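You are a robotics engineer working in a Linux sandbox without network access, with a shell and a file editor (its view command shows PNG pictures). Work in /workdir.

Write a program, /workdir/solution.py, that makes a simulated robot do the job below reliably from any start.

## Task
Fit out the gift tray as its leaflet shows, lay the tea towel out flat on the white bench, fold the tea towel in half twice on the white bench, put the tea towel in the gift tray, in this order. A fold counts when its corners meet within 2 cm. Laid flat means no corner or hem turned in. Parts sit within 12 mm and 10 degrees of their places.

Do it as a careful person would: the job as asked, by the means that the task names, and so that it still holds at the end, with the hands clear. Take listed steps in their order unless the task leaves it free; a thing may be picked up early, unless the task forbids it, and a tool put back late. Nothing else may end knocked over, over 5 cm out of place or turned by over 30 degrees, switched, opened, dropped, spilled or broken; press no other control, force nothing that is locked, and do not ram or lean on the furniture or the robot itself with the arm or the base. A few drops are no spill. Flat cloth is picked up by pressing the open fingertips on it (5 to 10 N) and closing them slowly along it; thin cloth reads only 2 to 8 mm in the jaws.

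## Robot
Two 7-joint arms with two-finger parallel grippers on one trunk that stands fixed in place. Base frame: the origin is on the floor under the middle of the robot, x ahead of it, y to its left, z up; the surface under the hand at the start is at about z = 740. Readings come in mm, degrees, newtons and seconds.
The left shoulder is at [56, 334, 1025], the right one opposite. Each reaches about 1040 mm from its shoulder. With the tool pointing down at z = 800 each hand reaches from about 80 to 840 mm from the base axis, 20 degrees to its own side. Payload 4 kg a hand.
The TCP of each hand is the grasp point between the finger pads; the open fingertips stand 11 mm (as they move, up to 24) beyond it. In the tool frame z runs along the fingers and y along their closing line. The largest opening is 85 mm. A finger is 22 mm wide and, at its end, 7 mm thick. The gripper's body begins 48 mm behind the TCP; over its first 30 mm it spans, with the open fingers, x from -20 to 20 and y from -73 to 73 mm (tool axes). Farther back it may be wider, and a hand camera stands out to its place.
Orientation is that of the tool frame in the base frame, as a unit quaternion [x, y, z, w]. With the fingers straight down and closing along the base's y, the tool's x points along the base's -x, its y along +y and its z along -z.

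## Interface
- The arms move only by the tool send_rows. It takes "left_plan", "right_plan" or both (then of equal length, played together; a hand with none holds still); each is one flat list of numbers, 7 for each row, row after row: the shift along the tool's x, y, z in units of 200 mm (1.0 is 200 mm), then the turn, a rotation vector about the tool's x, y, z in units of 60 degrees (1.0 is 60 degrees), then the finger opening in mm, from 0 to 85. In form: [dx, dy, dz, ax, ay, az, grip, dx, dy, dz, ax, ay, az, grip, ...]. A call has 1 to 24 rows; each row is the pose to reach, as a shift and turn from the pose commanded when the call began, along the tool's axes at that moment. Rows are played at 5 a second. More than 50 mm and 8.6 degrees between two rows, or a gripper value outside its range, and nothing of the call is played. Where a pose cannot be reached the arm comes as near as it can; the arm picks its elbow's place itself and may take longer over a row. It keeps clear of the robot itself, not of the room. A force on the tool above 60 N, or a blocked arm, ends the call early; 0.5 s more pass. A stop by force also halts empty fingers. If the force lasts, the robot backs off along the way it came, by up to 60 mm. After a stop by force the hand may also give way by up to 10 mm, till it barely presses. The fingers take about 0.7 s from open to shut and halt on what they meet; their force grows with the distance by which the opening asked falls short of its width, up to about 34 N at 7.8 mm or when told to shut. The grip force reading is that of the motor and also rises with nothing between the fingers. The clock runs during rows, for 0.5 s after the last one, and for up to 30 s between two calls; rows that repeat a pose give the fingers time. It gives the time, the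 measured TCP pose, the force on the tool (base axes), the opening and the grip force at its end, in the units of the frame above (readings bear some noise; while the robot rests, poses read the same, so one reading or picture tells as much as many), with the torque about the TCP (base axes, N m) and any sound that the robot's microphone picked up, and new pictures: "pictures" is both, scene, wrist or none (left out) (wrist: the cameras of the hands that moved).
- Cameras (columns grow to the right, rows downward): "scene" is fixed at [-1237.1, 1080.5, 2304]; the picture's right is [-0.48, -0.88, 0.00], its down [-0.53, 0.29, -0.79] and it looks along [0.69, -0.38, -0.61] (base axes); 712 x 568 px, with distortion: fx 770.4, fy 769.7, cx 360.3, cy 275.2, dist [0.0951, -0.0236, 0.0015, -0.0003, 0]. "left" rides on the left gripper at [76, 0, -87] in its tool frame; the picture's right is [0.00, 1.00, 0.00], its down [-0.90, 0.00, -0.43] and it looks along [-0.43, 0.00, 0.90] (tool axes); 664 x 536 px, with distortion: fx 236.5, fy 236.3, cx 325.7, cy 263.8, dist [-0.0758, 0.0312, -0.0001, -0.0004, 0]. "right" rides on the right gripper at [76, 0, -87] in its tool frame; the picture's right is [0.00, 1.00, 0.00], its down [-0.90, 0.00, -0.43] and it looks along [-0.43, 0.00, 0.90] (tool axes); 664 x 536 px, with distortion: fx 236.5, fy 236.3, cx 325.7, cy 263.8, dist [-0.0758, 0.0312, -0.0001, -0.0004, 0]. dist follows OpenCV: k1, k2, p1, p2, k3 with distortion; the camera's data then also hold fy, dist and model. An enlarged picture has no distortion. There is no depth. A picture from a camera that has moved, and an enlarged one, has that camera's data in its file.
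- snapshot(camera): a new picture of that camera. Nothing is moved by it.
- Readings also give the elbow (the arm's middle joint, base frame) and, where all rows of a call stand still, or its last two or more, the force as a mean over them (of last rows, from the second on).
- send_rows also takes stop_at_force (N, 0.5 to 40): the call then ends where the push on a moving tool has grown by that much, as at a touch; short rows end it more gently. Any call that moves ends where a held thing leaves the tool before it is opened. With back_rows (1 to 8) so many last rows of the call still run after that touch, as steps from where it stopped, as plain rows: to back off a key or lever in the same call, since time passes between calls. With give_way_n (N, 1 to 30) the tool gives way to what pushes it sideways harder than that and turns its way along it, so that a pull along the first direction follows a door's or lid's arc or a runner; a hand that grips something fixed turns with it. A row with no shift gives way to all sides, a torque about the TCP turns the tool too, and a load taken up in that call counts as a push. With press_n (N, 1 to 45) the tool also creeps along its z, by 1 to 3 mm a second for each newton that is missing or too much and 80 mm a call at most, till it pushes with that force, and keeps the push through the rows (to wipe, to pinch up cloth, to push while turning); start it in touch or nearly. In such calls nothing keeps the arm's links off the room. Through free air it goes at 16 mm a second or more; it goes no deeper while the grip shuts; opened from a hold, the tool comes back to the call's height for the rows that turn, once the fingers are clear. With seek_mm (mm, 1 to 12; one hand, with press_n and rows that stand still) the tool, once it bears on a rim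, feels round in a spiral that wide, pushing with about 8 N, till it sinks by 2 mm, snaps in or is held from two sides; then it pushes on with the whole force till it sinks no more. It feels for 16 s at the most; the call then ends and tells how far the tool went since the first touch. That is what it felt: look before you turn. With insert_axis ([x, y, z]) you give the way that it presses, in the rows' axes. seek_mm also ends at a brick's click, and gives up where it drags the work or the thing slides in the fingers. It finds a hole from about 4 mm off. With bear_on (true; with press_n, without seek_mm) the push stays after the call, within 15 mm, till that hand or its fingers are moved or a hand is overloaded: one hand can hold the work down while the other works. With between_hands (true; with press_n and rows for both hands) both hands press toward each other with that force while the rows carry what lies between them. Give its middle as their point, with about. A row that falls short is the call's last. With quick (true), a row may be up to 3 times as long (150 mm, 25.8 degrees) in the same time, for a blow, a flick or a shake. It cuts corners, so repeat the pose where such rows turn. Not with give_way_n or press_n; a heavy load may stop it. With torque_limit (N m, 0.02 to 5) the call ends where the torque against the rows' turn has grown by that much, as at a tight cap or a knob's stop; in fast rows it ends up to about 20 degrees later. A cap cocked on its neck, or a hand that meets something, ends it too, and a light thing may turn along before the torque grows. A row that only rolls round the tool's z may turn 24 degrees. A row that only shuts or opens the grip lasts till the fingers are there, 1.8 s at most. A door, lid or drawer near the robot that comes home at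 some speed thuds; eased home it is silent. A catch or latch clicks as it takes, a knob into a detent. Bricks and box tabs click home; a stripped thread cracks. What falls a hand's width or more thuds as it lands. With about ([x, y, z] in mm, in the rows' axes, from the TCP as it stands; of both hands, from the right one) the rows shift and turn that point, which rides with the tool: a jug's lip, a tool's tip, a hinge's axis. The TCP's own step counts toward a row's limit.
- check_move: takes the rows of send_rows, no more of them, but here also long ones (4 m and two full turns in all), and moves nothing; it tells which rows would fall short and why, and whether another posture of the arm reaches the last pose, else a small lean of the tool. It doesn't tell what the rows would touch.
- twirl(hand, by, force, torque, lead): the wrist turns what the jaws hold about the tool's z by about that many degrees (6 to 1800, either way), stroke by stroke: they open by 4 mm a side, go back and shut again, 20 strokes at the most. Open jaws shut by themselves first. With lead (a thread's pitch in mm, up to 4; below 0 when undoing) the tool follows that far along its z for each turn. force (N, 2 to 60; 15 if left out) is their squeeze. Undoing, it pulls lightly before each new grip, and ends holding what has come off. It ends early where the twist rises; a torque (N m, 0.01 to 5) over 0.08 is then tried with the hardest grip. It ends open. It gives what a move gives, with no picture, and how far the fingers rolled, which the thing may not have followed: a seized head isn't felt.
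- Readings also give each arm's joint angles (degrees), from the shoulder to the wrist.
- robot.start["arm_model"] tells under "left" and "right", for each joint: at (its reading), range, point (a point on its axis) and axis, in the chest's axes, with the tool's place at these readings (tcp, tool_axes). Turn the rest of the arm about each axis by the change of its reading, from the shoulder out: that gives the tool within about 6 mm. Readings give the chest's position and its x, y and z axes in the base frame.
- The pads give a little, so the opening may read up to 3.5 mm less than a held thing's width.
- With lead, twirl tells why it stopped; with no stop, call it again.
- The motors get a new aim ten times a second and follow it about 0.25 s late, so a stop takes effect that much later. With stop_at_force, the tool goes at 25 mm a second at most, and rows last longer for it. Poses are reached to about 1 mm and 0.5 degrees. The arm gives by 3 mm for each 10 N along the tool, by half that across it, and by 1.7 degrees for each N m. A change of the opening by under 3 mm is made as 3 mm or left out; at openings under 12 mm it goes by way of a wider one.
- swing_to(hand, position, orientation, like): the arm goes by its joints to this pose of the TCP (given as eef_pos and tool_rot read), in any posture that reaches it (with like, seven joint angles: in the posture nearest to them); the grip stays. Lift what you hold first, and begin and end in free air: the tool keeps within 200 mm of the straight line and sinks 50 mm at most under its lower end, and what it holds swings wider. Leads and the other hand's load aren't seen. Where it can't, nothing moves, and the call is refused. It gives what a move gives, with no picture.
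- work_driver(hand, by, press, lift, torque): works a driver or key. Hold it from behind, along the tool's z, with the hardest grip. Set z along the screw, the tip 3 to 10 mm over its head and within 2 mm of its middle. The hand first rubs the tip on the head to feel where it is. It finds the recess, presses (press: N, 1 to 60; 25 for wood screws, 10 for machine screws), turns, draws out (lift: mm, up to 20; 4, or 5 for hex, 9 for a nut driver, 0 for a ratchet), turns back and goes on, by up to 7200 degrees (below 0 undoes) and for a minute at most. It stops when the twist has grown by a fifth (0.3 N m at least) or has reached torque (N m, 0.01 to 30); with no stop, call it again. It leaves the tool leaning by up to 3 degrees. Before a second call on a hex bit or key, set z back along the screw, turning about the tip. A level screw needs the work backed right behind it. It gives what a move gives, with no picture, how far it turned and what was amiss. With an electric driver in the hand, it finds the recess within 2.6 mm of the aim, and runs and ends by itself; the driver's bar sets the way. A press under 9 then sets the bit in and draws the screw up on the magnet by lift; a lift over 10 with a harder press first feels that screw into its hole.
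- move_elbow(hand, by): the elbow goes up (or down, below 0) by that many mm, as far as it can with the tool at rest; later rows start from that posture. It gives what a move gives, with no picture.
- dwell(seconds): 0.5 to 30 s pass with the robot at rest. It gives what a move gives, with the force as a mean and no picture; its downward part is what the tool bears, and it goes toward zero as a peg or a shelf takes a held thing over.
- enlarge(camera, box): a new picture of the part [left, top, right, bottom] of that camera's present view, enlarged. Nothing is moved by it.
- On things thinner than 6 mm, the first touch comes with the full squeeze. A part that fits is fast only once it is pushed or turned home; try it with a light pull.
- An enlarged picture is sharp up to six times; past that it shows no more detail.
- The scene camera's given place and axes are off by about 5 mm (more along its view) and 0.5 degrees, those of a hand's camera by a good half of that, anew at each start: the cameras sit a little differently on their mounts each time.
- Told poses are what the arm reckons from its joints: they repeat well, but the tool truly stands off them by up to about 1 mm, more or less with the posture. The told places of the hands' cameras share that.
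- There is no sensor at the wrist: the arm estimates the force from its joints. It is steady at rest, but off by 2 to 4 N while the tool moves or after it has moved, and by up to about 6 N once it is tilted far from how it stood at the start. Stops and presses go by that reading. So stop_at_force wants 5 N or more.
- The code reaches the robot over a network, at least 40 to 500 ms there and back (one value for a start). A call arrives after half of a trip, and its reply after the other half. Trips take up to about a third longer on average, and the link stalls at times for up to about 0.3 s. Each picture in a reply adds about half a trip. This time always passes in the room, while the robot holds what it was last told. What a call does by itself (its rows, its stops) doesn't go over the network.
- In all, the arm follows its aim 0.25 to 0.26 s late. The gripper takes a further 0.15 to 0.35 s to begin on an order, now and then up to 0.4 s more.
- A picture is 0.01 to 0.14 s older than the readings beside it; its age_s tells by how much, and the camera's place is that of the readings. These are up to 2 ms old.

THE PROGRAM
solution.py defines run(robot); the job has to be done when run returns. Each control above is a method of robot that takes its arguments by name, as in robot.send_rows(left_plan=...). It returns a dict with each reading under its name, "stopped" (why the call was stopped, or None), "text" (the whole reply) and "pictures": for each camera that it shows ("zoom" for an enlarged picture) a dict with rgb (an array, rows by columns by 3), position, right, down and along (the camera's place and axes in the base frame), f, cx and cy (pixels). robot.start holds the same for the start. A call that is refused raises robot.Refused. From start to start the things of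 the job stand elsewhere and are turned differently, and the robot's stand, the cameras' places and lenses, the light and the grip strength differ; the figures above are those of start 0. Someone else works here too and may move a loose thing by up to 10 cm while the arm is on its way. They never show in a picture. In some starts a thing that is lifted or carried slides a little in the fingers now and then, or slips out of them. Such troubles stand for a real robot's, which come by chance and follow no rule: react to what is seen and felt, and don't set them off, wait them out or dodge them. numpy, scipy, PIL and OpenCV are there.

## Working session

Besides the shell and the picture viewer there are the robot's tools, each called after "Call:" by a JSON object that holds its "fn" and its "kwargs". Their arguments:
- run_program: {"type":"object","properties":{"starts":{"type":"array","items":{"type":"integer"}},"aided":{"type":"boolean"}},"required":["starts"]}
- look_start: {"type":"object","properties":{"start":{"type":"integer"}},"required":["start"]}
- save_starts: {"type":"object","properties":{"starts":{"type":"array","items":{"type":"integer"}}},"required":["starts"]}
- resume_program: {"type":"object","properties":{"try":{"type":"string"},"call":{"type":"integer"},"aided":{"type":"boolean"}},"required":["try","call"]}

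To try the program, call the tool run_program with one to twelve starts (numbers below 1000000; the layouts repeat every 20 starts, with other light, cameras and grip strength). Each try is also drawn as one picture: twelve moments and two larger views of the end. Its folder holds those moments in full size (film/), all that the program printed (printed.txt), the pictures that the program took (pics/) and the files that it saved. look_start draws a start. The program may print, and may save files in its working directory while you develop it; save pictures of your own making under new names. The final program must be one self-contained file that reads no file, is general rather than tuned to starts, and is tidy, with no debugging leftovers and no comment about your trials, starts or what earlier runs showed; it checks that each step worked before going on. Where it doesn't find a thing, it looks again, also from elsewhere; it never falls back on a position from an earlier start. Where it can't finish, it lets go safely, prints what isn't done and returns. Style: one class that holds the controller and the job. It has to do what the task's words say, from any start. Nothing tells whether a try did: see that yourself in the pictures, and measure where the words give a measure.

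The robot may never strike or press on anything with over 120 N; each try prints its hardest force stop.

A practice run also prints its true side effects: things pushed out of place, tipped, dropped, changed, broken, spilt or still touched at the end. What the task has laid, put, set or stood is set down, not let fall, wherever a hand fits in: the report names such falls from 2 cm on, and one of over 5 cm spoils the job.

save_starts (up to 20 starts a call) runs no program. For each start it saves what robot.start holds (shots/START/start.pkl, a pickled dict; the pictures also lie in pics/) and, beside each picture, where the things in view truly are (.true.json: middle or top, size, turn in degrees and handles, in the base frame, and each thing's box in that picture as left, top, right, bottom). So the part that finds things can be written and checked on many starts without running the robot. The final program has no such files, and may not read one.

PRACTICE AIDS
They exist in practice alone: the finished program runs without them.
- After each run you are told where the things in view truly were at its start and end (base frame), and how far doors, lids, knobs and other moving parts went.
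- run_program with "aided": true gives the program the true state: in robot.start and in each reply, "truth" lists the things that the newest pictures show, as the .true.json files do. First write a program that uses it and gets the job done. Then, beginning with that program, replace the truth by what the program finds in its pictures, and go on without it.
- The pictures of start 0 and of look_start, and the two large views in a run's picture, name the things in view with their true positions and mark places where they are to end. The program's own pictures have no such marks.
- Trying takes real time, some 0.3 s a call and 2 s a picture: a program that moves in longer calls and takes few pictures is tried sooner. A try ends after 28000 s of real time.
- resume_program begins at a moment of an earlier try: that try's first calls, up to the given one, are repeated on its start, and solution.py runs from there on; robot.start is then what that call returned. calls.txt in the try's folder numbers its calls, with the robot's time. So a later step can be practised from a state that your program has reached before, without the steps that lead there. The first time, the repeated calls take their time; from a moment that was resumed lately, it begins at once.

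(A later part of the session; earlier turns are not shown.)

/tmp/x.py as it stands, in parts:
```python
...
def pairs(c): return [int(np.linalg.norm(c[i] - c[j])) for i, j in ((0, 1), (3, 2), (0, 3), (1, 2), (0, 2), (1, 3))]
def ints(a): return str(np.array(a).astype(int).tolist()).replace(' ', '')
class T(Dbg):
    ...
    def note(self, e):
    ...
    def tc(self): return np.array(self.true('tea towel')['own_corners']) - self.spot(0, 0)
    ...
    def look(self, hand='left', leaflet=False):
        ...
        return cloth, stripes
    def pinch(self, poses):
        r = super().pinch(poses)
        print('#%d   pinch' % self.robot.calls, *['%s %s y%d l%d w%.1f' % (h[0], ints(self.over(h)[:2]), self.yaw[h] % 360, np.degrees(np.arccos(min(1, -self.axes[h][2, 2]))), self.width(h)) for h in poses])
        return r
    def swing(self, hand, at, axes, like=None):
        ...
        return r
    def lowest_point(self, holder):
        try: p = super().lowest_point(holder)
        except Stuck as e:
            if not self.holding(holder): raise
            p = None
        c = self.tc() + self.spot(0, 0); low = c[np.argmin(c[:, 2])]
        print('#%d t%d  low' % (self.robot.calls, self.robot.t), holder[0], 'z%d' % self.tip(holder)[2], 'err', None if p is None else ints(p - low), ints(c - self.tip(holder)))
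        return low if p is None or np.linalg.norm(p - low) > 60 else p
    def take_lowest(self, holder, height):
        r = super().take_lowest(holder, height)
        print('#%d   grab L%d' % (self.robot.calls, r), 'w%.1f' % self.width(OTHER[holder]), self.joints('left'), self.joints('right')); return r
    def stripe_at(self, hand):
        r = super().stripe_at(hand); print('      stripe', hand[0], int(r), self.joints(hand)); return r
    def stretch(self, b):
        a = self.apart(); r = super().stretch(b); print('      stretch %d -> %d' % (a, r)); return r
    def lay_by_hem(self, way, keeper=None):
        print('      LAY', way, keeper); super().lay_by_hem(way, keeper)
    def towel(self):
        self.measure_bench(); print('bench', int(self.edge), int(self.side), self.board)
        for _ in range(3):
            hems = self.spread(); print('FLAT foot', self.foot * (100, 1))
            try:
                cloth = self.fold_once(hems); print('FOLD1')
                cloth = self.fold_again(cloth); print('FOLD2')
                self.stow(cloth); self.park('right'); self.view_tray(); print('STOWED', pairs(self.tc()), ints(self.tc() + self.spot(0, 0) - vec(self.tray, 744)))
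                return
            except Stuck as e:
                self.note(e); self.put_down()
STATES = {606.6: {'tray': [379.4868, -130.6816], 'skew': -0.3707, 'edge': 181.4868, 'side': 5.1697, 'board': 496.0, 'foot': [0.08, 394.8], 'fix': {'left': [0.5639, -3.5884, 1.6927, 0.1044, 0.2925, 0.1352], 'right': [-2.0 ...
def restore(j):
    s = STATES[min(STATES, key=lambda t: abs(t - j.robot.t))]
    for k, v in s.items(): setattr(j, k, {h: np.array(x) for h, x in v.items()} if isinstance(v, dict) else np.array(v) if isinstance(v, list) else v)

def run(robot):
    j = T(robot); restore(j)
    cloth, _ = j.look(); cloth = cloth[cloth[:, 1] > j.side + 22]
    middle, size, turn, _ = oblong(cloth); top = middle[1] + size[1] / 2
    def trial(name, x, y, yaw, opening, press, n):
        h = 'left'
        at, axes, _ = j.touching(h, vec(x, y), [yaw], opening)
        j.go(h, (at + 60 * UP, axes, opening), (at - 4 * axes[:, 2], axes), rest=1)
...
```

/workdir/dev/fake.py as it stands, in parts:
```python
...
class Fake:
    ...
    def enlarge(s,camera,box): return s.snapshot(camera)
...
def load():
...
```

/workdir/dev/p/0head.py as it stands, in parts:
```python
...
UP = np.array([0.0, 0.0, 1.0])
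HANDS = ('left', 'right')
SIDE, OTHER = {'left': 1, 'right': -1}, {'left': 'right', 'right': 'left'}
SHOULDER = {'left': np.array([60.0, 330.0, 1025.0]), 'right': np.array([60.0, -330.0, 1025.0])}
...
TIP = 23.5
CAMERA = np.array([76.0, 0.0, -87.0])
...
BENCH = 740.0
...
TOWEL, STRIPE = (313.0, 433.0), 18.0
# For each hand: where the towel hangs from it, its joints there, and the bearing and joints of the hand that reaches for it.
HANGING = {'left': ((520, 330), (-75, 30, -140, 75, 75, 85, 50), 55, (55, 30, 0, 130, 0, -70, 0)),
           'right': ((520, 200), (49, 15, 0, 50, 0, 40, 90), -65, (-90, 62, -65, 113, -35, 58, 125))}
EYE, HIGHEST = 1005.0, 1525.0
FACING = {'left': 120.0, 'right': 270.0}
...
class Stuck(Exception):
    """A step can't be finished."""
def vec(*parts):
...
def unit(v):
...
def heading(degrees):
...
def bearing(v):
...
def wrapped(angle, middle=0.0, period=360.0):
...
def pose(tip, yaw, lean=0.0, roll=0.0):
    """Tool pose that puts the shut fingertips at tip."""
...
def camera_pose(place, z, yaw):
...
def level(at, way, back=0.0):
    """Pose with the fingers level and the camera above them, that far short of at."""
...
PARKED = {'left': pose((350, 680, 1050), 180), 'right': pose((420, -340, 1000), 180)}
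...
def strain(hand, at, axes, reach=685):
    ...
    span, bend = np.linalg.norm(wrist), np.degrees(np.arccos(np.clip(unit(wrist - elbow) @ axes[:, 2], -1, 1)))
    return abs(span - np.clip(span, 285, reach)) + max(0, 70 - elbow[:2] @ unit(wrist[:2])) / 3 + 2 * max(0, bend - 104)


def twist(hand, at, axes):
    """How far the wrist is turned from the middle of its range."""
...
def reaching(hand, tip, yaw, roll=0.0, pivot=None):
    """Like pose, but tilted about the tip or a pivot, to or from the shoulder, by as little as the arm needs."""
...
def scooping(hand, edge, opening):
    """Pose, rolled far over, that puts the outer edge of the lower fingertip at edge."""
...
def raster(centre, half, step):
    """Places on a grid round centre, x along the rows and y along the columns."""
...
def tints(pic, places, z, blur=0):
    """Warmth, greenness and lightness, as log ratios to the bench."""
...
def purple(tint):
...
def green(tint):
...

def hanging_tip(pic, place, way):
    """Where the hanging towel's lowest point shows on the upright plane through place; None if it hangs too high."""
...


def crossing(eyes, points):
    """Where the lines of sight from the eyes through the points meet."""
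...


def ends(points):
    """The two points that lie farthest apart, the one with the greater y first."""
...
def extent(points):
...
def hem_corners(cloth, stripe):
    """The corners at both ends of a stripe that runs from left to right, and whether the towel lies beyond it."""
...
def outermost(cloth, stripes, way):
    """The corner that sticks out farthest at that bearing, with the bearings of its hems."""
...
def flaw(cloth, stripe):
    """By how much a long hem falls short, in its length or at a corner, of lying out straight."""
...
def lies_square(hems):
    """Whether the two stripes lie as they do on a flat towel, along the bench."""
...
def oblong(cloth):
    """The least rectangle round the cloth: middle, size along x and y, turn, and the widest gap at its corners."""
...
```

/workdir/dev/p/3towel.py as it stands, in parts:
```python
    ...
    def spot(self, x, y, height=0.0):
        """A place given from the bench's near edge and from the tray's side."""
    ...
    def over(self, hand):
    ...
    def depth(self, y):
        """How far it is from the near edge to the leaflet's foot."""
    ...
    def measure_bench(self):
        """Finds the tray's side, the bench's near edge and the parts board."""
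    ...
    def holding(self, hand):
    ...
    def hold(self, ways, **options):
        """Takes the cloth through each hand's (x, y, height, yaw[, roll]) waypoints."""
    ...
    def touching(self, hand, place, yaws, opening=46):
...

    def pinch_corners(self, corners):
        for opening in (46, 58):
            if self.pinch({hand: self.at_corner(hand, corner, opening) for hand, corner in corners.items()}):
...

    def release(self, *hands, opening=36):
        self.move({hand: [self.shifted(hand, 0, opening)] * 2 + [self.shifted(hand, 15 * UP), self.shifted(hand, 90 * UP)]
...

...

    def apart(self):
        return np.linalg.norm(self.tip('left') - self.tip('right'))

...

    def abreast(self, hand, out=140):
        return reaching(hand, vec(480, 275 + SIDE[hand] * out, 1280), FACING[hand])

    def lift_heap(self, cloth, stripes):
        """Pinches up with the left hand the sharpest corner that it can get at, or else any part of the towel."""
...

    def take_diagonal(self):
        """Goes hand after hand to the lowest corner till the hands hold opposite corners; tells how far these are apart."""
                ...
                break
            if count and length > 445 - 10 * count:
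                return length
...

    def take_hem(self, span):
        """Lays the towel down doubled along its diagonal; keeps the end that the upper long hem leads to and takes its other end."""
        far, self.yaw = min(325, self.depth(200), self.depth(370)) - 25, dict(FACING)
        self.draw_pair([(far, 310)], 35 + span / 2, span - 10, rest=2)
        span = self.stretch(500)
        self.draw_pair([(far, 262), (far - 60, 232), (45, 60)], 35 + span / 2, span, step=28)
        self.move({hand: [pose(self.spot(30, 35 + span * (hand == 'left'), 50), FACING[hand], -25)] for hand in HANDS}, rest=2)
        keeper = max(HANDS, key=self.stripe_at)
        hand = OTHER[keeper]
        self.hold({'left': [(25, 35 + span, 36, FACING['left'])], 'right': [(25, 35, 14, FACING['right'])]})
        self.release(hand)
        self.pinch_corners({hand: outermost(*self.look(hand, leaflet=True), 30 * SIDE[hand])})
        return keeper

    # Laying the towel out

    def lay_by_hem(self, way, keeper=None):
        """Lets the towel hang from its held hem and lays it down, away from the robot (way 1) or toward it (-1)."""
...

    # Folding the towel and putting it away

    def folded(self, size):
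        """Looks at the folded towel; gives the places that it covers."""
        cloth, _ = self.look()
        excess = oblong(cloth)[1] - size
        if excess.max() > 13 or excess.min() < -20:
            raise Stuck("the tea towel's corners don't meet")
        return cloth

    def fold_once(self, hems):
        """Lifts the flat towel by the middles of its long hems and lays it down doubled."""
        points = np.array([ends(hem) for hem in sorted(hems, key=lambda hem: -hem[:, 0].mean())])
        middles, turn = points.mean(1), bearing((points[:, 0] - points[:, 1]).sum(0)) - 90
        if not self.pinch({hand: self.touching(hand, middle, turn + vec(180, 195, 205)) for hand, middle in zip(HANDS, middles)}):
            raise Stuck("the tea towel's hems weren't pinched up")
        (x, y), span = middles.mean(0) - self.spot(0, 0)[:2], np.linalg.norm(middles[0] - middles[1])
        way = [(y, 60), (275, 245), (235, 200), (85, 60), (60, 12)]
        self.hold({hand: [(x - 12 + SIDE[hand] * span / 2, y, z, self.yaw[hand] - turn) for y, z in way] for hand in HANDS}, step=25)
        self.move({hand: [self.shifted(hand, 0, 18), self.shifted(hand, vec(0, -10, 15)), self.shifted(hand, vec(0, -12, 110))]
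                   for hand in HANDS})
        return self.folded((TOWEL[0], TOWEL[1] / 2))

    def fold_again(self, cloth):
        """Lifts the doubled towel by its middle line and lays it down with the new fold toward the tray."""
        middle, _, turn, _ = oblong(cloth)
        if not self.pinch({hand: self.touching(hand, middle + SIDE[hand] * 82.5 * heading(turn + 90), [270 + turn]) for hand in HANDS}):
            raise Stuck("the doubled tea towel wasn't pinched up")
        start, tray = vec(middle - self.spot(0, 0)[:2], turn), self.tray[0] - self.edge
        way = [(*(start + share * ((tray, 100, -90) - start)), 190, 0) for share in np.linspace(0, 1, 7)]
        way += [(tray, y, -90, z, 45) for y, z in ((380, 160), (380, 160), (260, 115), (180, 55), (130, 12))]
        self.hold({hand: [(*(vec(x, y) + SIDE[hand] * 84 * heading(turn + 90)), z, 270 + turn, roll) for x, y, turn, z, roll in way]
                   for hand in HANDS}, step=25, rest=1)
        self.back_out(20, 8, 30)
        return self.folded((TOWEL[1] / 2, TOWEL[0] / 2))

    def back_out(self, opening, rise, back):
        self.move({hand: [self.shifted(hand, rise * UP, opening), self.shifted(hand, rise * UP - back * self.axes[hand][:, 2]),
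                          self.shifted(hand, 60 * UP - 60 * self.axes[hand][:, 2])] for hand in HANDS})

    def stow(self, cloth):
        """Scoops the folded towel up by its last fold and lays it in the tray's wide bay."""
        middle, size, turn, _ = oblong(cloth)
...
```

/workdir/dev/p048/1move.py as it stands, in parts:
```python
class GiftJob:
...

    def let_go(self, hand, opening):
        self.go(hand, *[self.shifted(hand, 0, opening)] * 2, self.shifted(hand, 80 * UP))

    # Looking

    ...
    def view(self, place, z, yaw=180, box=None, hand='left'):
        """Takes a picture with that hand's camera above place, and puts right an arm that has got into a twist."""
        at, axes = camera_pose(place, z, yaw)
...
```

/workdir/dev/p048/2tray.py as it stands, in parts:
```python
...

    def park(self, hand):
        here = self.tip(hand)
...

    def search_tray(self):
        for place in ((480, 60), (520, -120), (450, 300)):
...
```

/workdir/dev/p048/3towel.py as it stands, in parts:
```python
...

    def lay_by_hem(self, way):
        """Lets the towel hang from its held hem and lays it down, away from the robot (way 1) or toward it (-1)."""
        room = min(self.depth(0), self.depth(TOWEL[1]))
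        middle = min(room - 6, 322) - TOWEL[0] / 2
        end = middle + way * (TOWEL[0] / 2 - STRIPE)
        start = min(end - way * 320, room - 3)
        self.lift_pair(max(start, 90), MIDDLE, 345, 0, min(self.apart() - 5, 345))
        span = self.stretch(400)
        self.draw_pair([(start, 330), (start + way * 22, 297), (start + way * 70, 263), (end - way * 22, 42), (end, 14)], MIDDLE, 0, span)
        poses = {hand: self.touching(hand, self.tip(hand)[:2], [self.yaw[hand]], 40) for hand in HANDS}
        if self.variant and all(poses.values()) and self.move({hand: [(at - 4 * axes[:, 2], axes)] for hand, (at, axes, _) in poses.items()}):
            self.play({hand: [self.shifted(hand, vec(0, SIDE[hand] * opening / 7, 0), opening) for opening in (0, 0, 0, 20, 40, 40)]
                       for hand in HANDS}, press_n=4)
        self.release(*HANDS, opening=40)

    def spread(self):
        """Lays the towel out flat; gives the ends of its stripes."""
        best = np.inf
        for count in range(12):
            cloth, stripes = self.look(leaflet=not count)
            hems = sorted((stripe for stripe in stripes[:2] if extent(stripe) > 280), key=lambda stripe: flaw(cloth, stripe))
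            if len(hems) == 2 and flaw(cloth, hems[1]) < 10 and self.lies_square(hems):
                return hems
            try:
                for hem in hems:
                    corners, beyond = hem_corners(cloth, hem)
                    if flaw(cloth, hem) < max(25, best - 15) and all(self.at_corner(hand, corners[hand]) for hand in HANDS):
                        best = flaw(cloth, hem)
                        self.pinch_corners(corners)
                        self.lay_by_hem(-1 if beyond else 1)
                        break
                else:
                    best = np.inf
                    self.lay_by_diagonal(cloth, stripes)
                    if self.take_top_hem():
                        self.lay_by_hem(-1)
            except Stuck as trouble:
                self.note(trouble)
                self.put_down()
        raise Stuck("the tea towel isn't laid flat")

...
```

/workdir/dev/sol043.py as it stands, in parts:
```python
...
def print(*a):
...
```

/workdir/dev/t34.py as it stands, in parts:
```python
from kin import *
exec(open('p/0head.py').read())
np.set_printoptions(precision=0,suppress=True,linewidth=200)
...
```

View /workdir/v/m.png

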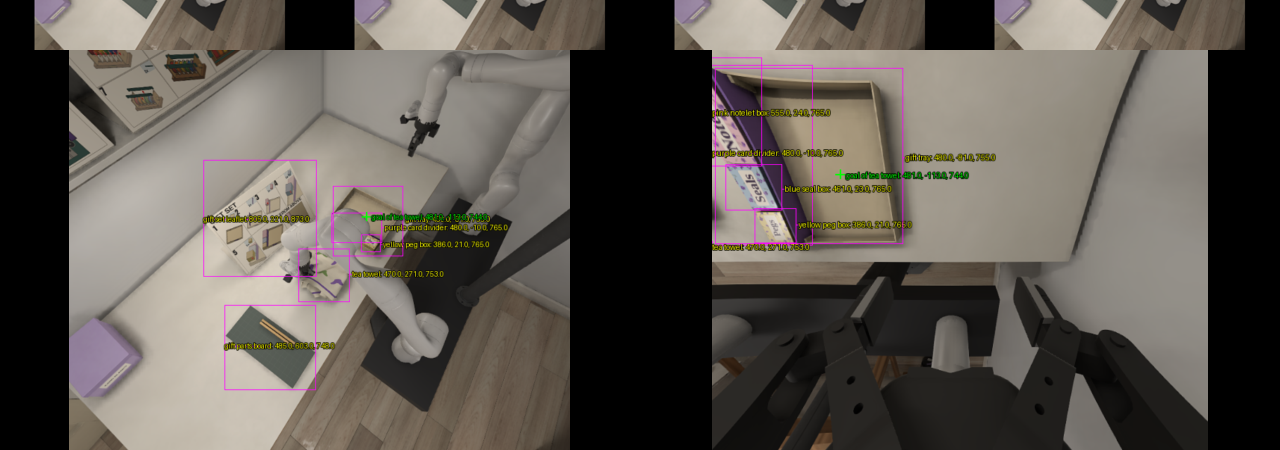

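```bash
cd /workdir/dev; cp -r p p049; python3 - <<'E'
import re
def sub(f,a,b):
    s=open(f).read(); assert s.count(a)==1,(f,a,s.count(a)); open(f,'w').write(s.replace(a,b))
def between(f,a,b,new):
    s=open(f).read(); i=s.index(a); j=s.index(b,i) if b else len(s); open(f,'w').write(s[:i]+new+s[j:])
H,M,T='p/0head.py','p/1move.py','p/3towel.py'
between(H,"# For each hand: where the towel hangs","EYE, HIGHEST",'''# For each hand: where the towel hangs from it, the other hand's bearing and joints when it reaches for the towel,
# and how far aside that hand looks from, so as to have the bare wall behind the towel.
HANGING = {'left': ((550, 300), 55, (55, 30, 0, 130, 0, -70, 0), (170, 75)),
           'right': ((520, 200), -65, (-90, 62, -65, 113, -35, 58, 125), (55, -55))}
''')
sub(H,"    return abs(span - np.clip(span, 285, reach)) + max(0, 70 - elbow[:2] @ unit(wrist[:2])) / 3 + 2 * max(0, bend - 104)",
"""    cramp = max(0, 70 - elbow[:2] @ unit(wrist[:2])) / 3 + max(0, 160 - np.linalg.norm((wrist + SHOULDER[hand] - SHOULDER[OTHER[hand]])[:2]))
    return abs(span - np.clip(span, 285, reach)) + cramp + 2 * max(0, bend - 104)""")
between(H,"def hanging_tip(","def crossing",'''def hanging_tip(pic, place, way, leftmost):
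    """Where the hanging towel's lowest point shows on the upright plane through place; None if it hangs too high."""
    aside, z = np.moveaxis(raster((leftmost / 2 - 70, EYE + 38), (leftmost / 2 + 70, 34), 1), -1, 0)
    places = place + aside[..., None] * heading(way + 90)
    tint = tints(pic, places, z, 1.2)
    cream = tint[..., 0] + 0.7 * tint[..., 1]
    labels, _ = ndimage.label(ndimage.binary_opening((cream > np.nanpercentile(cream, 30) + 0.07) | purple(tint) | green(tint), np.ones((2, 2))))
    cloth = np.isin(labels, labels[labels[:, -1] > 0, -1])
    if cloth.sum() < 60:
        return None
    lowest = z[cloth].min()
    lobes, _ = ndimage.label(cloth & (z < lowest + 10))
    return vec(places[lobes == lobes[cloth & (z == lowest)][0]].mean(0), lowest)


''')
between(M,"    def let_go(","    # Looking",'''    def travel(self, hand, at, axes, rise):
        """Rises and goes with open fingers to a pose in free air; puts right an arm that has got into a twist."""
        arrived = self.go(hand, self.shifted(hand, UP * max(0, rise - self.tip(hand)[2])), (at, axes, 85), rest=1)
        joints = self.reply[hand + '_joint angles']
        if at[2] > 900 and not (arrived and abs(joints[0]) < 110 and joints[1] > 5 and -100 < joints[2] < 25 + 45 * (hand == 'right')):
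            self.swing(hand, at, axes)

    def park(self, hand):
        if np.linalg.norm(self.at[hand] - PARKED[hand][0]) > 10:
            self.travel(hand, *PARKED[hand], 900)

    def let_go(self, hand, opening):
        self.go(hand, *[self.shifted(hand, 0, opening)] * 2, self.shifted(hand, 80 * UP))

''')
between(M,'''        """Takes a picture with that hand's camera above place''',None,'''        """Takes a picture with that hand's camera above place."""
        at, axes = camera_pose(place, z, yaw)
        self.travel(hand, *reaching(hand, at + TIP * axes[:, 2], yaw, pivot=vec(place, BENCH)), min(z - 110, 890))
        return self.picture(hand, box)
''')
between('p/2tray.py',"    def park(","    def search_tray","")
between(T,"    def pinch(self","    def pinch_corners",'''    def press(self, poses, force=9):
        """Sets each hand's open fingertips down at its pose."""
        if not all(poses.values()):
            raise Stuck("the tea towel lies out of reach")
        middle = np.mean([at for at, _, _ in poses.values()], axis=0)
        if not self.move({hand: [(at + 75 * UP + 25 * unit(at - middle), axes, opening), (at - 6 * axes[:, 2], axes)]
                          for hand, (at, axes, opening) in poses.items()}):
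            raise Stuck("the hands don't get at the tea towel")
        self.play({hand: [self.shifted(hand, 0)] * 7 for hand in poses}, press_n=force)
        self.yaw.update({hand: bearing(self.axes[hand][:, 1]) - 90 for hand in poses})

    def pinch(self, poses):
        """Pinches up the cloth under each hand's pose; tells whether all hands hold it."""
        self.press(poses)
        self.play({hand: [self.shifted(hand, 0, self.grip[hand] * max(0, k) / 7) for k in range(6, -2, -1)] for hand in poses}, press_n=9)
        return all(map(self.holding, poses))

''')
sub(T,"for opening in (46, 58):","for opening in (46, 52):")
between(T,"    def release(","    def apart",'''    def release(self, *hands, opening=42, rise=15, back=0):
        self.play({hand: [self.shifted(hand, 0, opening)] * 2 for hand in hands})
        ways = {hand: [self.shifted(hand, rise * UP - back * self.axes[hand][:, 2]), self.shifted(hand, 90 * UP - back * self.axes[hand][:, 2])]
                for hand in hands}
        if not self.move(ways):
            self.move({hand: way[1:] for hand, way in ways.items()})

    def put_down(self):
        """Sets down in the middle of the towel's room whatever the hands still hold, and takes them away."""
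        hands = [hand for hand in HANDS if self.holding(hand)]
        self.move({hand: [self.shifted(hand, 0, 0 if hand in hands else 42)] * 2
                   + [self.shifted(hand, UP * max(0, 130 - self.over(hand)[2]))] for hand in HANDS})
        for hand in HANDS:
            if hand not in hands and self.axes[hand][2, 2] > -0.4:
                self.go(hand, self.shifted(hand, 150 * UP))
                self.swing(hand, *self.abreast(hand, 270))
            if hand not in hands and (hand == 'right' or hands):
                self.park(hand)
        if hands:
            half = np.clip(self.apart() / 2, 95, 130) * (len(hands) - 1)
            self.move({hand: [self.abreast(hand, half, 220)] for hand in hands})
            self.move({hand: [reaching(hand, self.spot(190, 220 + SIDE[hand] * half, height), FACING[hand]) for height in (480, 30)]
                       for hand in hands})
            self.release(*hands)

''')
between(T,"    def abreast(","    def lift_heap",'''    def abreast(self, hand, out=140, y=275):
        return reaching(hand, vec(480, y + SIDE[hand] * out, 1280), FACING[hand])

''')
between(T,"    def lowest_point(","    def take_diagonal",'''    def lowest_point(self, holder):
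        """Brings the hanging towel's lowest point to the height of the other hand's camera and finds it from two sides."""
        hand, (place, way, _, asides) = OTHER[holder], HANGING[holder]
        eyes, points = [], []
        for _ in range(10):
            eye = vec(place + asides[0] * heading(way + 90) - 280 * heading(way), EYE - CAMERA[0])
            self.go(hand, level(eye, way + 12 * (asides[0] > 100), CAMERA[2]), rest=2)
            if not self.holding(holder):
                break
            pic = self.picture(hand)
            point = hanging_tip(pic, place, way, min(asides[0] - 20, 140) if hand == 'right' else 140)
            rise = min(-60 if point is None else 45 if point[2] < EYE + 8 else EYE + 30 - point[2], HIGHEST - self.tip(holder)[2])
            if point is None or abs(rise) > 20 and not points:
                eyes, points = [], []
                self.go(holder, self.shifted(holder, rise * UP), step=25)
                continue
            eyes, points, asides = eyes[-1:] + [pic['position']], points[-1:] + [point], asides[::-1]
            if len(points) == 2 and np.linalg.norm(crossing(eyes, points)[:2] - place) < 150:
                return crossing(eyes, points)
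        raise Stuck("the hanging tea towel's lowest corner wasn't seen")

    def take_lowest(self, holder, height):
        """Lets the towel hang from one hand and grips its lowest corner with the other; tells how far down that was."""
        hand, (place, way, joints, _) = OTHER[holder], HANGING[holder]
        self.go(hand, (*self.abreast(hand, 270), 85))
        self.swing(hand, *level(vec(place, 1090), way, 200), joints)
        hang = pose(vec(place, height), 180 + bearing(place - SHOULDER[holder][:2]) - 90 * SIDE[holder], 0, 75 * SIDE[holder])
        if holder == 'left':
            self.go(holder, hang)
        else:
            self.swing(holder, *hang, (49, 15, 0, 50, 0, 40, 90))
        self.settle()
        for _ in range(3):
            corner = self.lowest_point(holder) + 20 * UP
            self.go(hand, level(corner - 45 * UP, way, 60), level(corner - 25 * UP, way, 10), level(corner, way, -4), step=25, rest=1)
            self.play({hand: [self.shifted(hand, 0, 0)] * 5})
            if self.holding(hand):
                length = np.linalg.norm(self.at['left'] - self.at['right'])
                self.move({hand: [self.abreast(hand)] for hand in HANDS})
                return length
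            self.go(hand, self.shifted(hand, -40 * (UP + self.axes[hand][:, 2]), 85))
        raise Stuck("the hanging tea towel's lowest corner wasn't gripped")

''')
sub(T,"length > 445 - 10 * count","length > 472 - 10 * count")
between(T,"    def stripe_at(","    # Laying the towel out",'''    def take_hem(self, span):
        """Lays the towel down doubled along its diagonal and gets hold of both ends of the long hem that lies on top."""
        far, self.yaw = min(370, self.depth(200), self.depth(370)) - 5, dict(FACING)
        self.draw_pair([(far, 310)], 35 + span / 2, span - 10, rest=2)
        span = self.stretch(500)
        self.draw_pair([(far, 268), (far - 60, 235), (90, 60)], 35 + span / 2, span, step=28)
        self.hold({'left': [(70, 35 + span, 40, FACING['left'])], 'right': [(70, 35, 14, FACING['right'])]})
        self.release('right')
        cloth, stripes = self.look('right', leaflet=True)
        if sum(extent(stripe) ** 2 * np.sign(np.subtract(*ends(stripe))[0]) for stripe in stripes[:4]) < 0:
            self.pinch_corners({'right': outermost(cloth, stripes, -30)})
            return
        self.pinch_corners({'right': outermost(cloth, stripes, -100)})
        self.release('left')
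        self.pinch_corners({'left': outermost(cloth[cloth[:, 0] > self.edge + 135], stripes, 30)})

''')
between(T,"    def lay_by_hem(","    # Folding the towel",'''    def lay_by_hem(self, way):
        """Lets the towel hang from its held hem and lays it down, away from the robot (way 1) or toward it (-1)."""
        room, middle = min(self.depth(0), self.depth(TOWEL[1]), 345), min(self.board + 19, 500) / 2
        turn = 90 - bearing(self.tip('left') - self.tip('right'))
        lifts = {hand: (*self.over(hand)[:2], 70, self.yaw[hand]) for hand in HANDS}
        self.yaw = {hand: yaw + turn * (yaw != FACING[hand]) for hand, yaw in self.yaw.items()}
        start, span = -16 if way > 0 else room - 10, min(self.apart() - 5, 395)
        self.hold({hand: [lifts[hand], (170, middle + SIDE[hand] * span / 2, 375, self.yaw[hand])] for hand in HANDS}, rest=2)
        span = self.stretch(420)
        self.draw_pair([(start, 340)], middle, span, step=28)
        self.settle()
        if way < 0:
            self.draw_pair([(start - 10, 317), (start - 105, 265), (65, 60), (45, 24)], middle, span, step=28)
            return self.release(*HANDS)
        # The free hem goes down past the bench's edge, so that it is drawn up onto the bench and can't turn in.
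        end = min(room - 6, 335) - STRIPE
        self.draw_pair([(start, 255), (start + 70, 240), (end - 25, 45), (end, 24)], middle, span, step=28)
        poses = {hand: self.touching(hand, self.tip(hand)[:2] - (0, 9 * SIDE[hand]), [self.yaw[hand]], 40) for hand in HANDS}
        if all(poses.values()) and self.move({hand: [(at - 3 * axes[:, 2], axes)] for hand, (at, axes, _) in poses.items()}):
            self.play({hand: [self.shifted(hand, vec(0, SIDE[hand] * out, 0), opening)
                              for opening, out in ((0, 0), (0, 0), (14, 0), (28, 4), (42, 10), (42, 18), (42, 24), (42, 26))]
                       for hand in HANDS}, press_n=4)
        self.release(*HANDS)

    def smooth(self, corners, slack):
        """Strokes the corners of a long hem outward, to draw out the pleats that the fingers have left."""
        self.press({hand: self.touching(hand, point + 12 * heading(along) + STRIPE * heading(across), [wrapped(across, 180, 180)], 0)
                    for hand, (point, along, across) in corners.items()}, 5)
        self.play({hand: [self.shifted(hand, vec(-share * (slack / 2 + 3) * heading(along), 0)) for share in (0.25, 0.5, 0.75, 1, 1)]
                   for hand, (_, along, _) in corners.items()}, press_n=5)
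        self.move({hand: [self.shifted(hand, 90 * UP, 0)] for hand in HANDS})

    def spread(self):
        """Lays the towel out flat; gives its stripes."""
        lays, smoothed = 0, 2
        for count in range(40):
            cloth, stripes = self.look(leaflet=count < 2)
            hems = sorted((stripe for stripe in stripes[:2] if extent(stripe) > 280), key=lambda stripe: -stripe[:, 0].mean())
            flaws = [flaw(cloth, hem) for hem in hems]
            laid = len(hems) == 2 and lies_square(hems) and flaws[1] < 8
            if laid and flaws[0] < 5 + 1.5 * smoothed:
                return hems
            try:
                if laid and flaws[0] < 26 and smoothed < 2:
                    smoothed += 1
                    self.smooth(hem_corners(cloth, hems[0])[0], TOWEL[1] - 3 - extent(hems[0]))
                    continue
                for hem, fault in list(zip(hems, flaws))[laid and lays % 3 == 2:] * (lays < 5):
                    corners, beyond = hem_corners(cloth, hem)
                    if fault < 30 and all(self.at_corner(hand, corners[hand]) for hand in HANDS):
                        lays, smoothed = lays + 1, 0
                        self.pinch_corners(corners)
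                        self.lay_by_hem(-1 if beyond else 1)
                        break
                else:
                    lays = 0
                    self.lift_heap(cloth, stripes)
                    self.take_hem(self.take_diagonal())
                    self.lay_by_hem(-1)
            except Stuck as trouble:
                self.note(trouble)
                self.put_down()
        raise Stuck("the tea towel isn't laid flat")

''')
between(T,"    def folded(",None,'''    def folded(self, size):
        """Looks at the folded towel; gives the places that it covers."""
        cloth, _ = self.look()
        cloth = cloth[cloth[:, 1] > self.side + 24]
        excess = oblong(cloth)[1] - size
        if excess.max() > 13 or excess.min() < -20:
            raise Stuck("the tea towel's corners don't meet")
        return cloth

    def fold_once(self, hems):
        """Lifts the flat towel by the middles of its long hems and lays it down doubled."""
        points = np.array([ends(hem) for hem in hems])
        turn = bearing((points[:, 0] - points[:, 1]).sum(0)) - 90
        # The half that comes to lie on top creeps forward as it is laid, so it is made the shorter one.
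        far, close = points.mean(1) + 5.5 * heading(turn + 90)
        if not self.pinch({'left': self.touching('left', far, [turn + 180]),
                           'right': self.touching('right', close, [turn + 180]) or self.touching('right', close + 17 * heading(turn), [turn + 270])}):
            raise Stuck("the tea towel's hems weren't pinched up")
        (x, y, _), span = (self.over('left') + self.over('right')) / 2, self.apart()
        way = [(y, 60), (300, 245), (260, 200), (110, 60), (85, 12)]
        self.hold({hand: [(x - 6 + SIDE[hand] * span / 2, y, z, self.yaw[hand] - turn) for y, z in way] for hand in HANDS}, step=25)
        self.release(*HANDS)
        return self.folded((TOWEL[0], TOWEL[1] / 2))

    def pinch_doubled(self, sides, turn):
        return self.pinch({hand: self.touching(hand, side - SIDE[hand] * 12 * heading(turn + 90), [270 + turn]) for hand, side in sides.items()})

    def fold_again(self, cloth):
        """Lifts the doubled towel by its middle line and lays it down with the new fold toward the tray."""
        middle, _, turn, _ = oblong(cloth)
        middle = middle - 2 * heading(turn)
        along = (cloth[np.abs((cloth - middle) @ heading(turn)) < 25] - middle) @ heading(turn + 90)
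        if not self.pinch_doubled({hand: middle + end * heading(turn + 90) for hand, end in zip(HANDS, (along.max(), along.min()))}, turn):
            raise Stuck("the doubled tea towel wasn't pinched up")
        start, half, tray = vec((self.over('left') + self.over('right'))[:2] / 2, turn), self.apart() / 2, self.tray[0] - self.edge
        way = [(*start, 50, 0)] + [(*(start + share * ((tray, 110, -90) - start)), 190, 0) for share in np.linspace(0, 1, 7)]
        way += [(tray, y, -90, z, roll) for y, z, roll in ((330, 165, 35), (330, 165, 35), (275, 125, 40), (195, 55, 45), (155, 18, 45))]
        self.hold({hand: [(*(vec(x, y) + SIDE[hand] * half * heading(angle + 90)), z,
                           self.yaw[hand] - turn + angle, roll * (abs(self.yaw[hand] % 360 - 270) < 45)) for x, y, angle, z, roll in way]
                   for hand in HANDS}, step=25, rest=1)
        self.release(*HANDS, opening=30, rise=6, back=35)
        return self.folded((TOWEL[1] / 2, TOWEL[0] / 2))

    def stow(self, cloth):
        """Scoops the folded towel up by its last fold and lays it in the tray's wide bay."""
        middle, size, turn, _ = oblong(cloth)
        folds = {hand: middle + SIDE[hand] * 88 * heading(turn) - size[1] / 2 * heading(turn + 90) for hand in HANDS}

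        def scoop(*steps):
            return {hand: [scooping(hand, vec(folds[hand] + (0, y), BENCH + z), opening) for y, z, opening in steps] for hand in HANDS}
        self.move({hand: [(way[0][0] + (25 * SIDE[hand], 0, 0), *way[0][1:]), way[1]] for hand, way in scoop((-12, 120, 46), (-12, 50, 46)).items()}, rest=1)
        self.move(scoop((-12, 1, 46)), step=15, rest=1)
        self.move(scoop((35, 0.5, 46)), step=10, rest=1)
        self.play(scoop(*[(35, 1, opening) for opening in (36, 26, 16, 0, 0)]))
        ways = {}
        for hand in HANDS:
            x, y = folds[hand] - self.spot(0, 0)[:2]
            ways[hand] = [(x, y + 60, 70, 180, 35), (x, y + 60, 215, 180, 20)]
            for y, z, roll in ((100, 215, 5), (-106, 205, -10), (-106, 145, -10), (-85, 115, -12), (-20, 52, -22), (5, 24, -24)):
                ways[hand].append((*(self.in_tray(SIDE[hand] * 88, y, BENCH + z) - self.spot(0, 0)), 180 + self.skew, roll - 6 * SIDE[hand]))
        self.hold(ways, step=25, rest=1)
        self.release(*HANDS, opening=34, rise=25, back=15)
''')
E
python3 - <<'E'
s=open('/workdir/dev/fbase.py').read()
a=s.index("    def stripe_at"); b=s.index("    def stretch")
s=s[:a]+s[b:]
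a=s.index("    def lay_by_hem")
s=s[:a]+'''    def lay_by_hem(self, way):
        print('      LAY', way); super().lay_by_hem(way)
    def smooth(self, c, slack):
        print('      SMOOTH %d' % slack); super().smooth(c, slack)
'''
s=s.replace("""    def pinch(self, poses):
        r = super().pinch(poses)
        print('#%d   pinch' % self.robot.calls, *['%s %s y%d l%d w%.1f' % (h[0], ints(self.over(h)[:2]), self.yaw[h] % 360, np.degrees(np.arccos(min(1, -self.axes[h][2, 2]))), self.width(h)) for h in poses])
""","""    def press(self, poses, force=9):
        super().press(poses, force); self.z = {h: self.over(h)[2] for h in poses}
    def pinch(self, poses):
        r = super().pinch(poses)
        print('#%d   pinch' % self.robot.calls, *['%s %s y%d l%d z%.0f w%.1f' % (h[0], ints(self.over(h)[:2]), self.yaw[h] % 360, np.degrees(np.arccos(min(1, -self.axes[h][2, 2]))), self.z[h], self.width(h)) for h in poses])
""")
s=s.replace("ints(c - self.tip(holder)))","ints(low - self.tip(holder)))").replace(", self.joints('left'), self.joints('right')); return r","); return r")
open('/workdir/dev/fbase.py','w').write(s)
E
cat > g2.py <<'E'
LIMIT = 1900
class X(T):
    def folded(self, size):
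        try: return super().folded(size)
        except Stuck as e:
            print('      (%s)' % e); cloth, _ = GiftJob.look(self); cloth = cloth[cloth[:, 1] > self.side + 24]
            if np.abs(oblong(cloth)[1] - size).max() > 60: raise
            return cloth
    def snap(self, tag, *hands):
        for h in hands: self.robot.tag = tag; self.robot.enlarge(camera=h, box=[166, 200, 486, 440])
    def close(self, hands, force=9, n=7):
        self.play({h: [self.shifted(h, 0, self.grip[h] * max(0, k) / n) for k in range(n - 1, -2, -1)] for h in hands}, press_n=force)
    def edge_pinch(self, side, turn):
        out = heading(turn + 90); inner = side - 48 * out
        def at(o, z=BENCH + 4): return (*pose(vec(inner + o / 2 * out, z), 180 + turn, 0, -5 - 7 * (1 - o / 54)), o)
        self.press({'left': at(54)}); z = self.tip('left')[2]
        self.play({'left': [at(o, z) for o in (*np.linspace(54, 0, 10)[1:], 0)]}, press_n=9)
        print('#%d   EDGE z%.1f w%.1f' % (self.robot.calls, z - BENCH, self.width('left')))
    def trial(self, place, opening, force, lean, n):
        at, axes = pose(vec(place, BENCH + 4 + 11 * abs(heading(lean)[1])), 270, lean)
        self.press({'left': (at, axes, opening)}, force); self.close(['left'], force, n); w = self.width('left')
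        print('#%d   TRIAL o%d f%d l%d n%d z%.1f w%.1f' % (self.robot.calls, opening, force, lean, n, self.z['left'], w))
        self.play({'left': [self.shifted('left', 0, opening * k / 5) for k in (1, 2, 3, 4, 5, 5)]}, press_n=force)
        self.go('left', self.shifted('left', 40 * UP))
    def pinch_doubled(self, sides, turn):
        out = heading(turn + 90); print('VARIANT', self.variant)
        right = self.touching('right', sides['right'] + 10 * out, [270 + turn])
        if self.variant == 0:
            self.edge_pinch(sides['left'], turn)
            right = (*pose(vec(sides['right'] + 10 * out, BENCH + 4), 270 + turn, 8), 46)
            self.pinch({'right': right})
        elif self.variant == 1:
            self.press({'left': self.touching('left', sides['left'] - 22 * out, [270 + turn])}, 6)
            self.play({'left': [self.shifted('left', vec(-30 * s * out, 0)) for s in (0.2, 0.4, 0.6, 0.8, 1, 1)]}, press_n=6)
            self.go('left', self.shifted('left', 60 * UP)); self.snap('exposed', 'left')
            self.pinch({'left': (*pose(vec(sides['left'] - 24 * out, BENCH + 4), 270 + turn, -10), 46), 'right': right})
        else:
            middle = (sides['left'] + sides['right']) / 2
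            kinds = [(46, 20, 0, 7), (72, 9, 0, 9), (46, 4, 0, 7), (46, 9, -20, 7), (72, 20, 0, 2), (46, 9, 0, 7)]
            for k, i in enumerate(self.rng.permutation(6)):
                self.trial(middle + (k % 2 * 2 - 1) * 75 * heading(turn) + (65, 0, -65)[k // 2] * out, *kinds[i])
            self.go('left', self.shifted('left', 60 * UP)); self.snap('tried', 'left')
            self.pinch({'left': self.touching('left', sides['left'] - 11 * out, [270 + turn]), 'right': right})
        self.move({h: [self.shifted(h, 50 * UP)] for h in HANDS}, rest=2); self.snap('lifted', *HANDS)
        return all(map(self.holding, HANDS))
def run(robot):
    j = X(robot); j.rng = np.random.default_rng(int(j.at['left'][0] * 10)); j.variant = VARIANTS.get(int(j.at['left'][1]), 0)
    j.survey(); j.measure_bench(); print('END bench', int(j.edge), int(j.side), j.board, j.variant)
    try:
        for _ in range(3):
            hems = j.spread(); print('FLAT foot', j.foot * (100, 1))
            try:
                cloth = j.fold_once(hems); print('FOLD1')
                cloth = j.fold_again(cloth); print('FOLD2')
                j.stow(cloth); j.park('right'); j.view_tray(); print('STOWED', pairs(j.tc()), ints(j.tc() + j.spot(0, 0) - vec(j.tray, 744)))
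                return
            except Stuck as e:
                j.note(e); j.put_down()
    except Stuck as e: print('STUCK', e)
    except SystemExit: pass
E
python3 - <<'E'
import pickle,glob
V={}
for k,s in enumerate((0,2,3,6,8,9,13,14,17,18,19,7)):
    d=pickle.load(open('/workdir/shots/%d/start.pkl'%s,'rb')); V[int(d['left_eef_pos'][1])]=k%3
print(V,len(V)); open('/workdir/dev/var.py','w').write('VARIANTS = %s\n'%V)
E
cat fbase.py var.py g2.py > /tmp/x.py; ./mk.sh /tmp/x.py; cat t37.py; cat fake.py
```

```text
{305: 0, 640: 1, 413: 2, 299: 0, 350: 2, 428: 2, 248: 0, 297: 1, 322: 2, 300: 0, 437: 1} 11
from fake import *
import itertools
G=load()
for (tx,ty,depth),keep in itertools.product(LAYOUTS,HANDS):
    r=Fake(); j=G['T'](r)
    j.tray=vec(tx,ty); j.edge,j.side,j.board,j.foot=tx-199,ty+135,470,vec(0,depth)
    for h in HANDS: j.swing(h,*PARKED[h])
    r.truth=[dict(name='tea towel',centre=[0,0,0],own_corners=[[530,260,1040],[500,0,1200],[560,0,1100],[530,0,1350]],lies_open=.3,top_z=0,tilt=0,yaw=0)]; j.robot.take(dict(truth=r.truth))
    ap=(279,370) if keep=='right' else (279,205); a=36*SIDE[keep]*1
    tri=np.array([(25,35),(25,535),ap]); pts=raster((200,300),(200,290),2).reshape(-1,2); pts=pts[[cv2.pointPolygonTest(np.float32(tri),tuple(map(float,p)),False)>0 for p in pts[:]]] if 1 else 0
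    k=vec(25,35) if keep=='right' else vec(25,535); d=unit(k-ap); n=heading(bearing(d)+90); n*=-np.sign(n[0])
    st=np.array([ap+d*s+n*(18+w) for s in range(0,400,2) for w in (-3,0,3)])
    O=j.spot(0,0)[:2]
    q=[(rect(j,(200,260),(150,150)),[]),(pts+O,[st+O]),flat(j,(150,240),l=415),(lambda f:(f[0],f[1][::-1]))(flat(j,(min(depth-160,170),240),l=415)),flat(j,(min(depth-160,184),245)),
       (rect(j,(170,168),(313,216)),[]),(rect(j,(199,210),(216,156)),[])]
    def look(hand='left',leaflet=False):
        if hand=='left' and not j.holding('right'): j.park('right')
        j.go(hand,(*reaching(hand,j.spot(159,225-70*(hand=='right'),330-40*(hand=='right')),180),85)); return q.pop(0)
    j.look=look; j.stripe_at=lambda h:h==keep; j.measure_bench=lambda:0; j.view_tray=lambda:0
    def picture(hand,box=None): return dict(position=j.at[hand]+j.axes[hand]@CAMERA)
    j.picture=picture
    def ht(pic,place,way):
        h='left' if way>0 else 'right'; z=j.tip(h)[2]-(380 if h=='left' else 470); return vec(place,z) if z<1097 else None
    G['hanging_tip']=ht
    def note(e): print('NOTE',e)
    j.note=note
    G['GiftJob'].lowest_point; j.lowest_point=lambda h:G['GiftJob'].lowest_point(j,h)
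    try: j.towel()
    except G['Stuck'] as e: print('STUCK',e)
    print(tx,ty,depth,keep,int(r.r['t']),len(q),*r.bad.items(),sep='\n    ' if 0 else ' ')
"""Ideal robot that follows rows; reports poses that the arm model finds hard."""
import sys,pickle,os,numpy as np
from caps import *
START=pickle.load(open('/workdir/shots/0/start.pkl','rb'))
class Fake:
    class Refused(Exception): pass
    def __init__(s):
        s.start=dict(START); s.r={k:v for k,v in START.items()}; s.r['stopped']=None; s.r['pictures']={}; s.r['t']=0; s.bad={}; s.truth=[]
        s.r['right_elbow']=[0,0,2000]; s.r['left_joint angles']=s.r['right_joint angles']=[0,20,0,0,0,0,0]
    def where(s):
        f=sys._getframe(2); n=[]
        while f: n.append((f.f_code.co_name,f.f_lineno)); f=f.f_back
        n=[a for a in n if a[0] not in ('call','play','move','go','hold','traced','<module>','<listcomp>','<dictcomp>','draw_pair')]
        return '%s:%d'%n[0]
    def send_rows(s,**k):
        for h in HANDS:
            if h+'_plan' not in k: continue
            rows=np.reshape(k[h+'_plan'],(-1,7)); at=vec(s.r[h+'_eef_pos']); R=Rotation.from_quat(s.r[h+'_tool_rot']).as_matrix(); pa,pR=at,R; q=3 if k.get('quick') else 1
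            assert len(rows)<=24
            for r in rows:
                a,A=at+R@r[:3]*200,R@turned(r[3:6]*60)
                assert np.linalg.norm(a-pa)<=50*q and np.degrees(Rotation.from_matrix(pR.T@A).magnitude())<=8.6*q and 0<=r[6]<=85,(s.where(),a-pa,r[6]); pa,pR=a,A
                v,tw=strain(h,a,A,704),twist(h,a,A)
                if v>15 or abs(tw)>150 or a[2]<745: key=(s.where(),h[0]); s.bad[key]=max(s.bad.get(key,(0,)),(int(v),int(tw),a.astype(int).tolist()))
            s.r[h+'_eef_pos'],s.r[h+'_tool_rot'],s.r[h+'_grip_width']=a,Rotation.from_matrix(A).as_quat(),max(r[6],2.5)
        s.r['t']+=len(rows)/5+0.8
        return dict(s.r)
    def swing_to(s,hand,position,orientation,like=None): s.r[hand+'_eef_pos'],s.r[hand+'_tool_rot']=position,orientation; return dict(s.r)
    def dwell(s,seconds): s.r['t']+=seconds; return dict(s.r)
    def move_elbow(s,**k): return dict(s.r)
    def snapshot(s,camera): return dict(s.r,truth=[dict(t) for t in s.truth],pictures={})
    def enlarge(s,camera,box): return s.snapshot(camera)
def rect(j,c,size,a=0):
    g=raster((0,0),np.array(size)/2,2).reshape(-1,2); return j.spot(*c)[:2]+g[:,:1]*heading(a)+g[:,1:]*heading(a+90)
def flat(j,c,a=0,l=433): return rect(j,c,(313,l),a),[rect(j,np.array(c)+k*138.5*heading(a),(6,l),a) for k in (-1,1)]
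LAYOUTS=((380,-130,340),(380,20,370),(430,-130,330),(430,-30,340),(480,-80,400),(480,20,345))
def load():
    os.chdir('/tmp'); G={}; exec(open('/workdir/solution.py').read(),G); G['print']=lambda *a:None; return G
```

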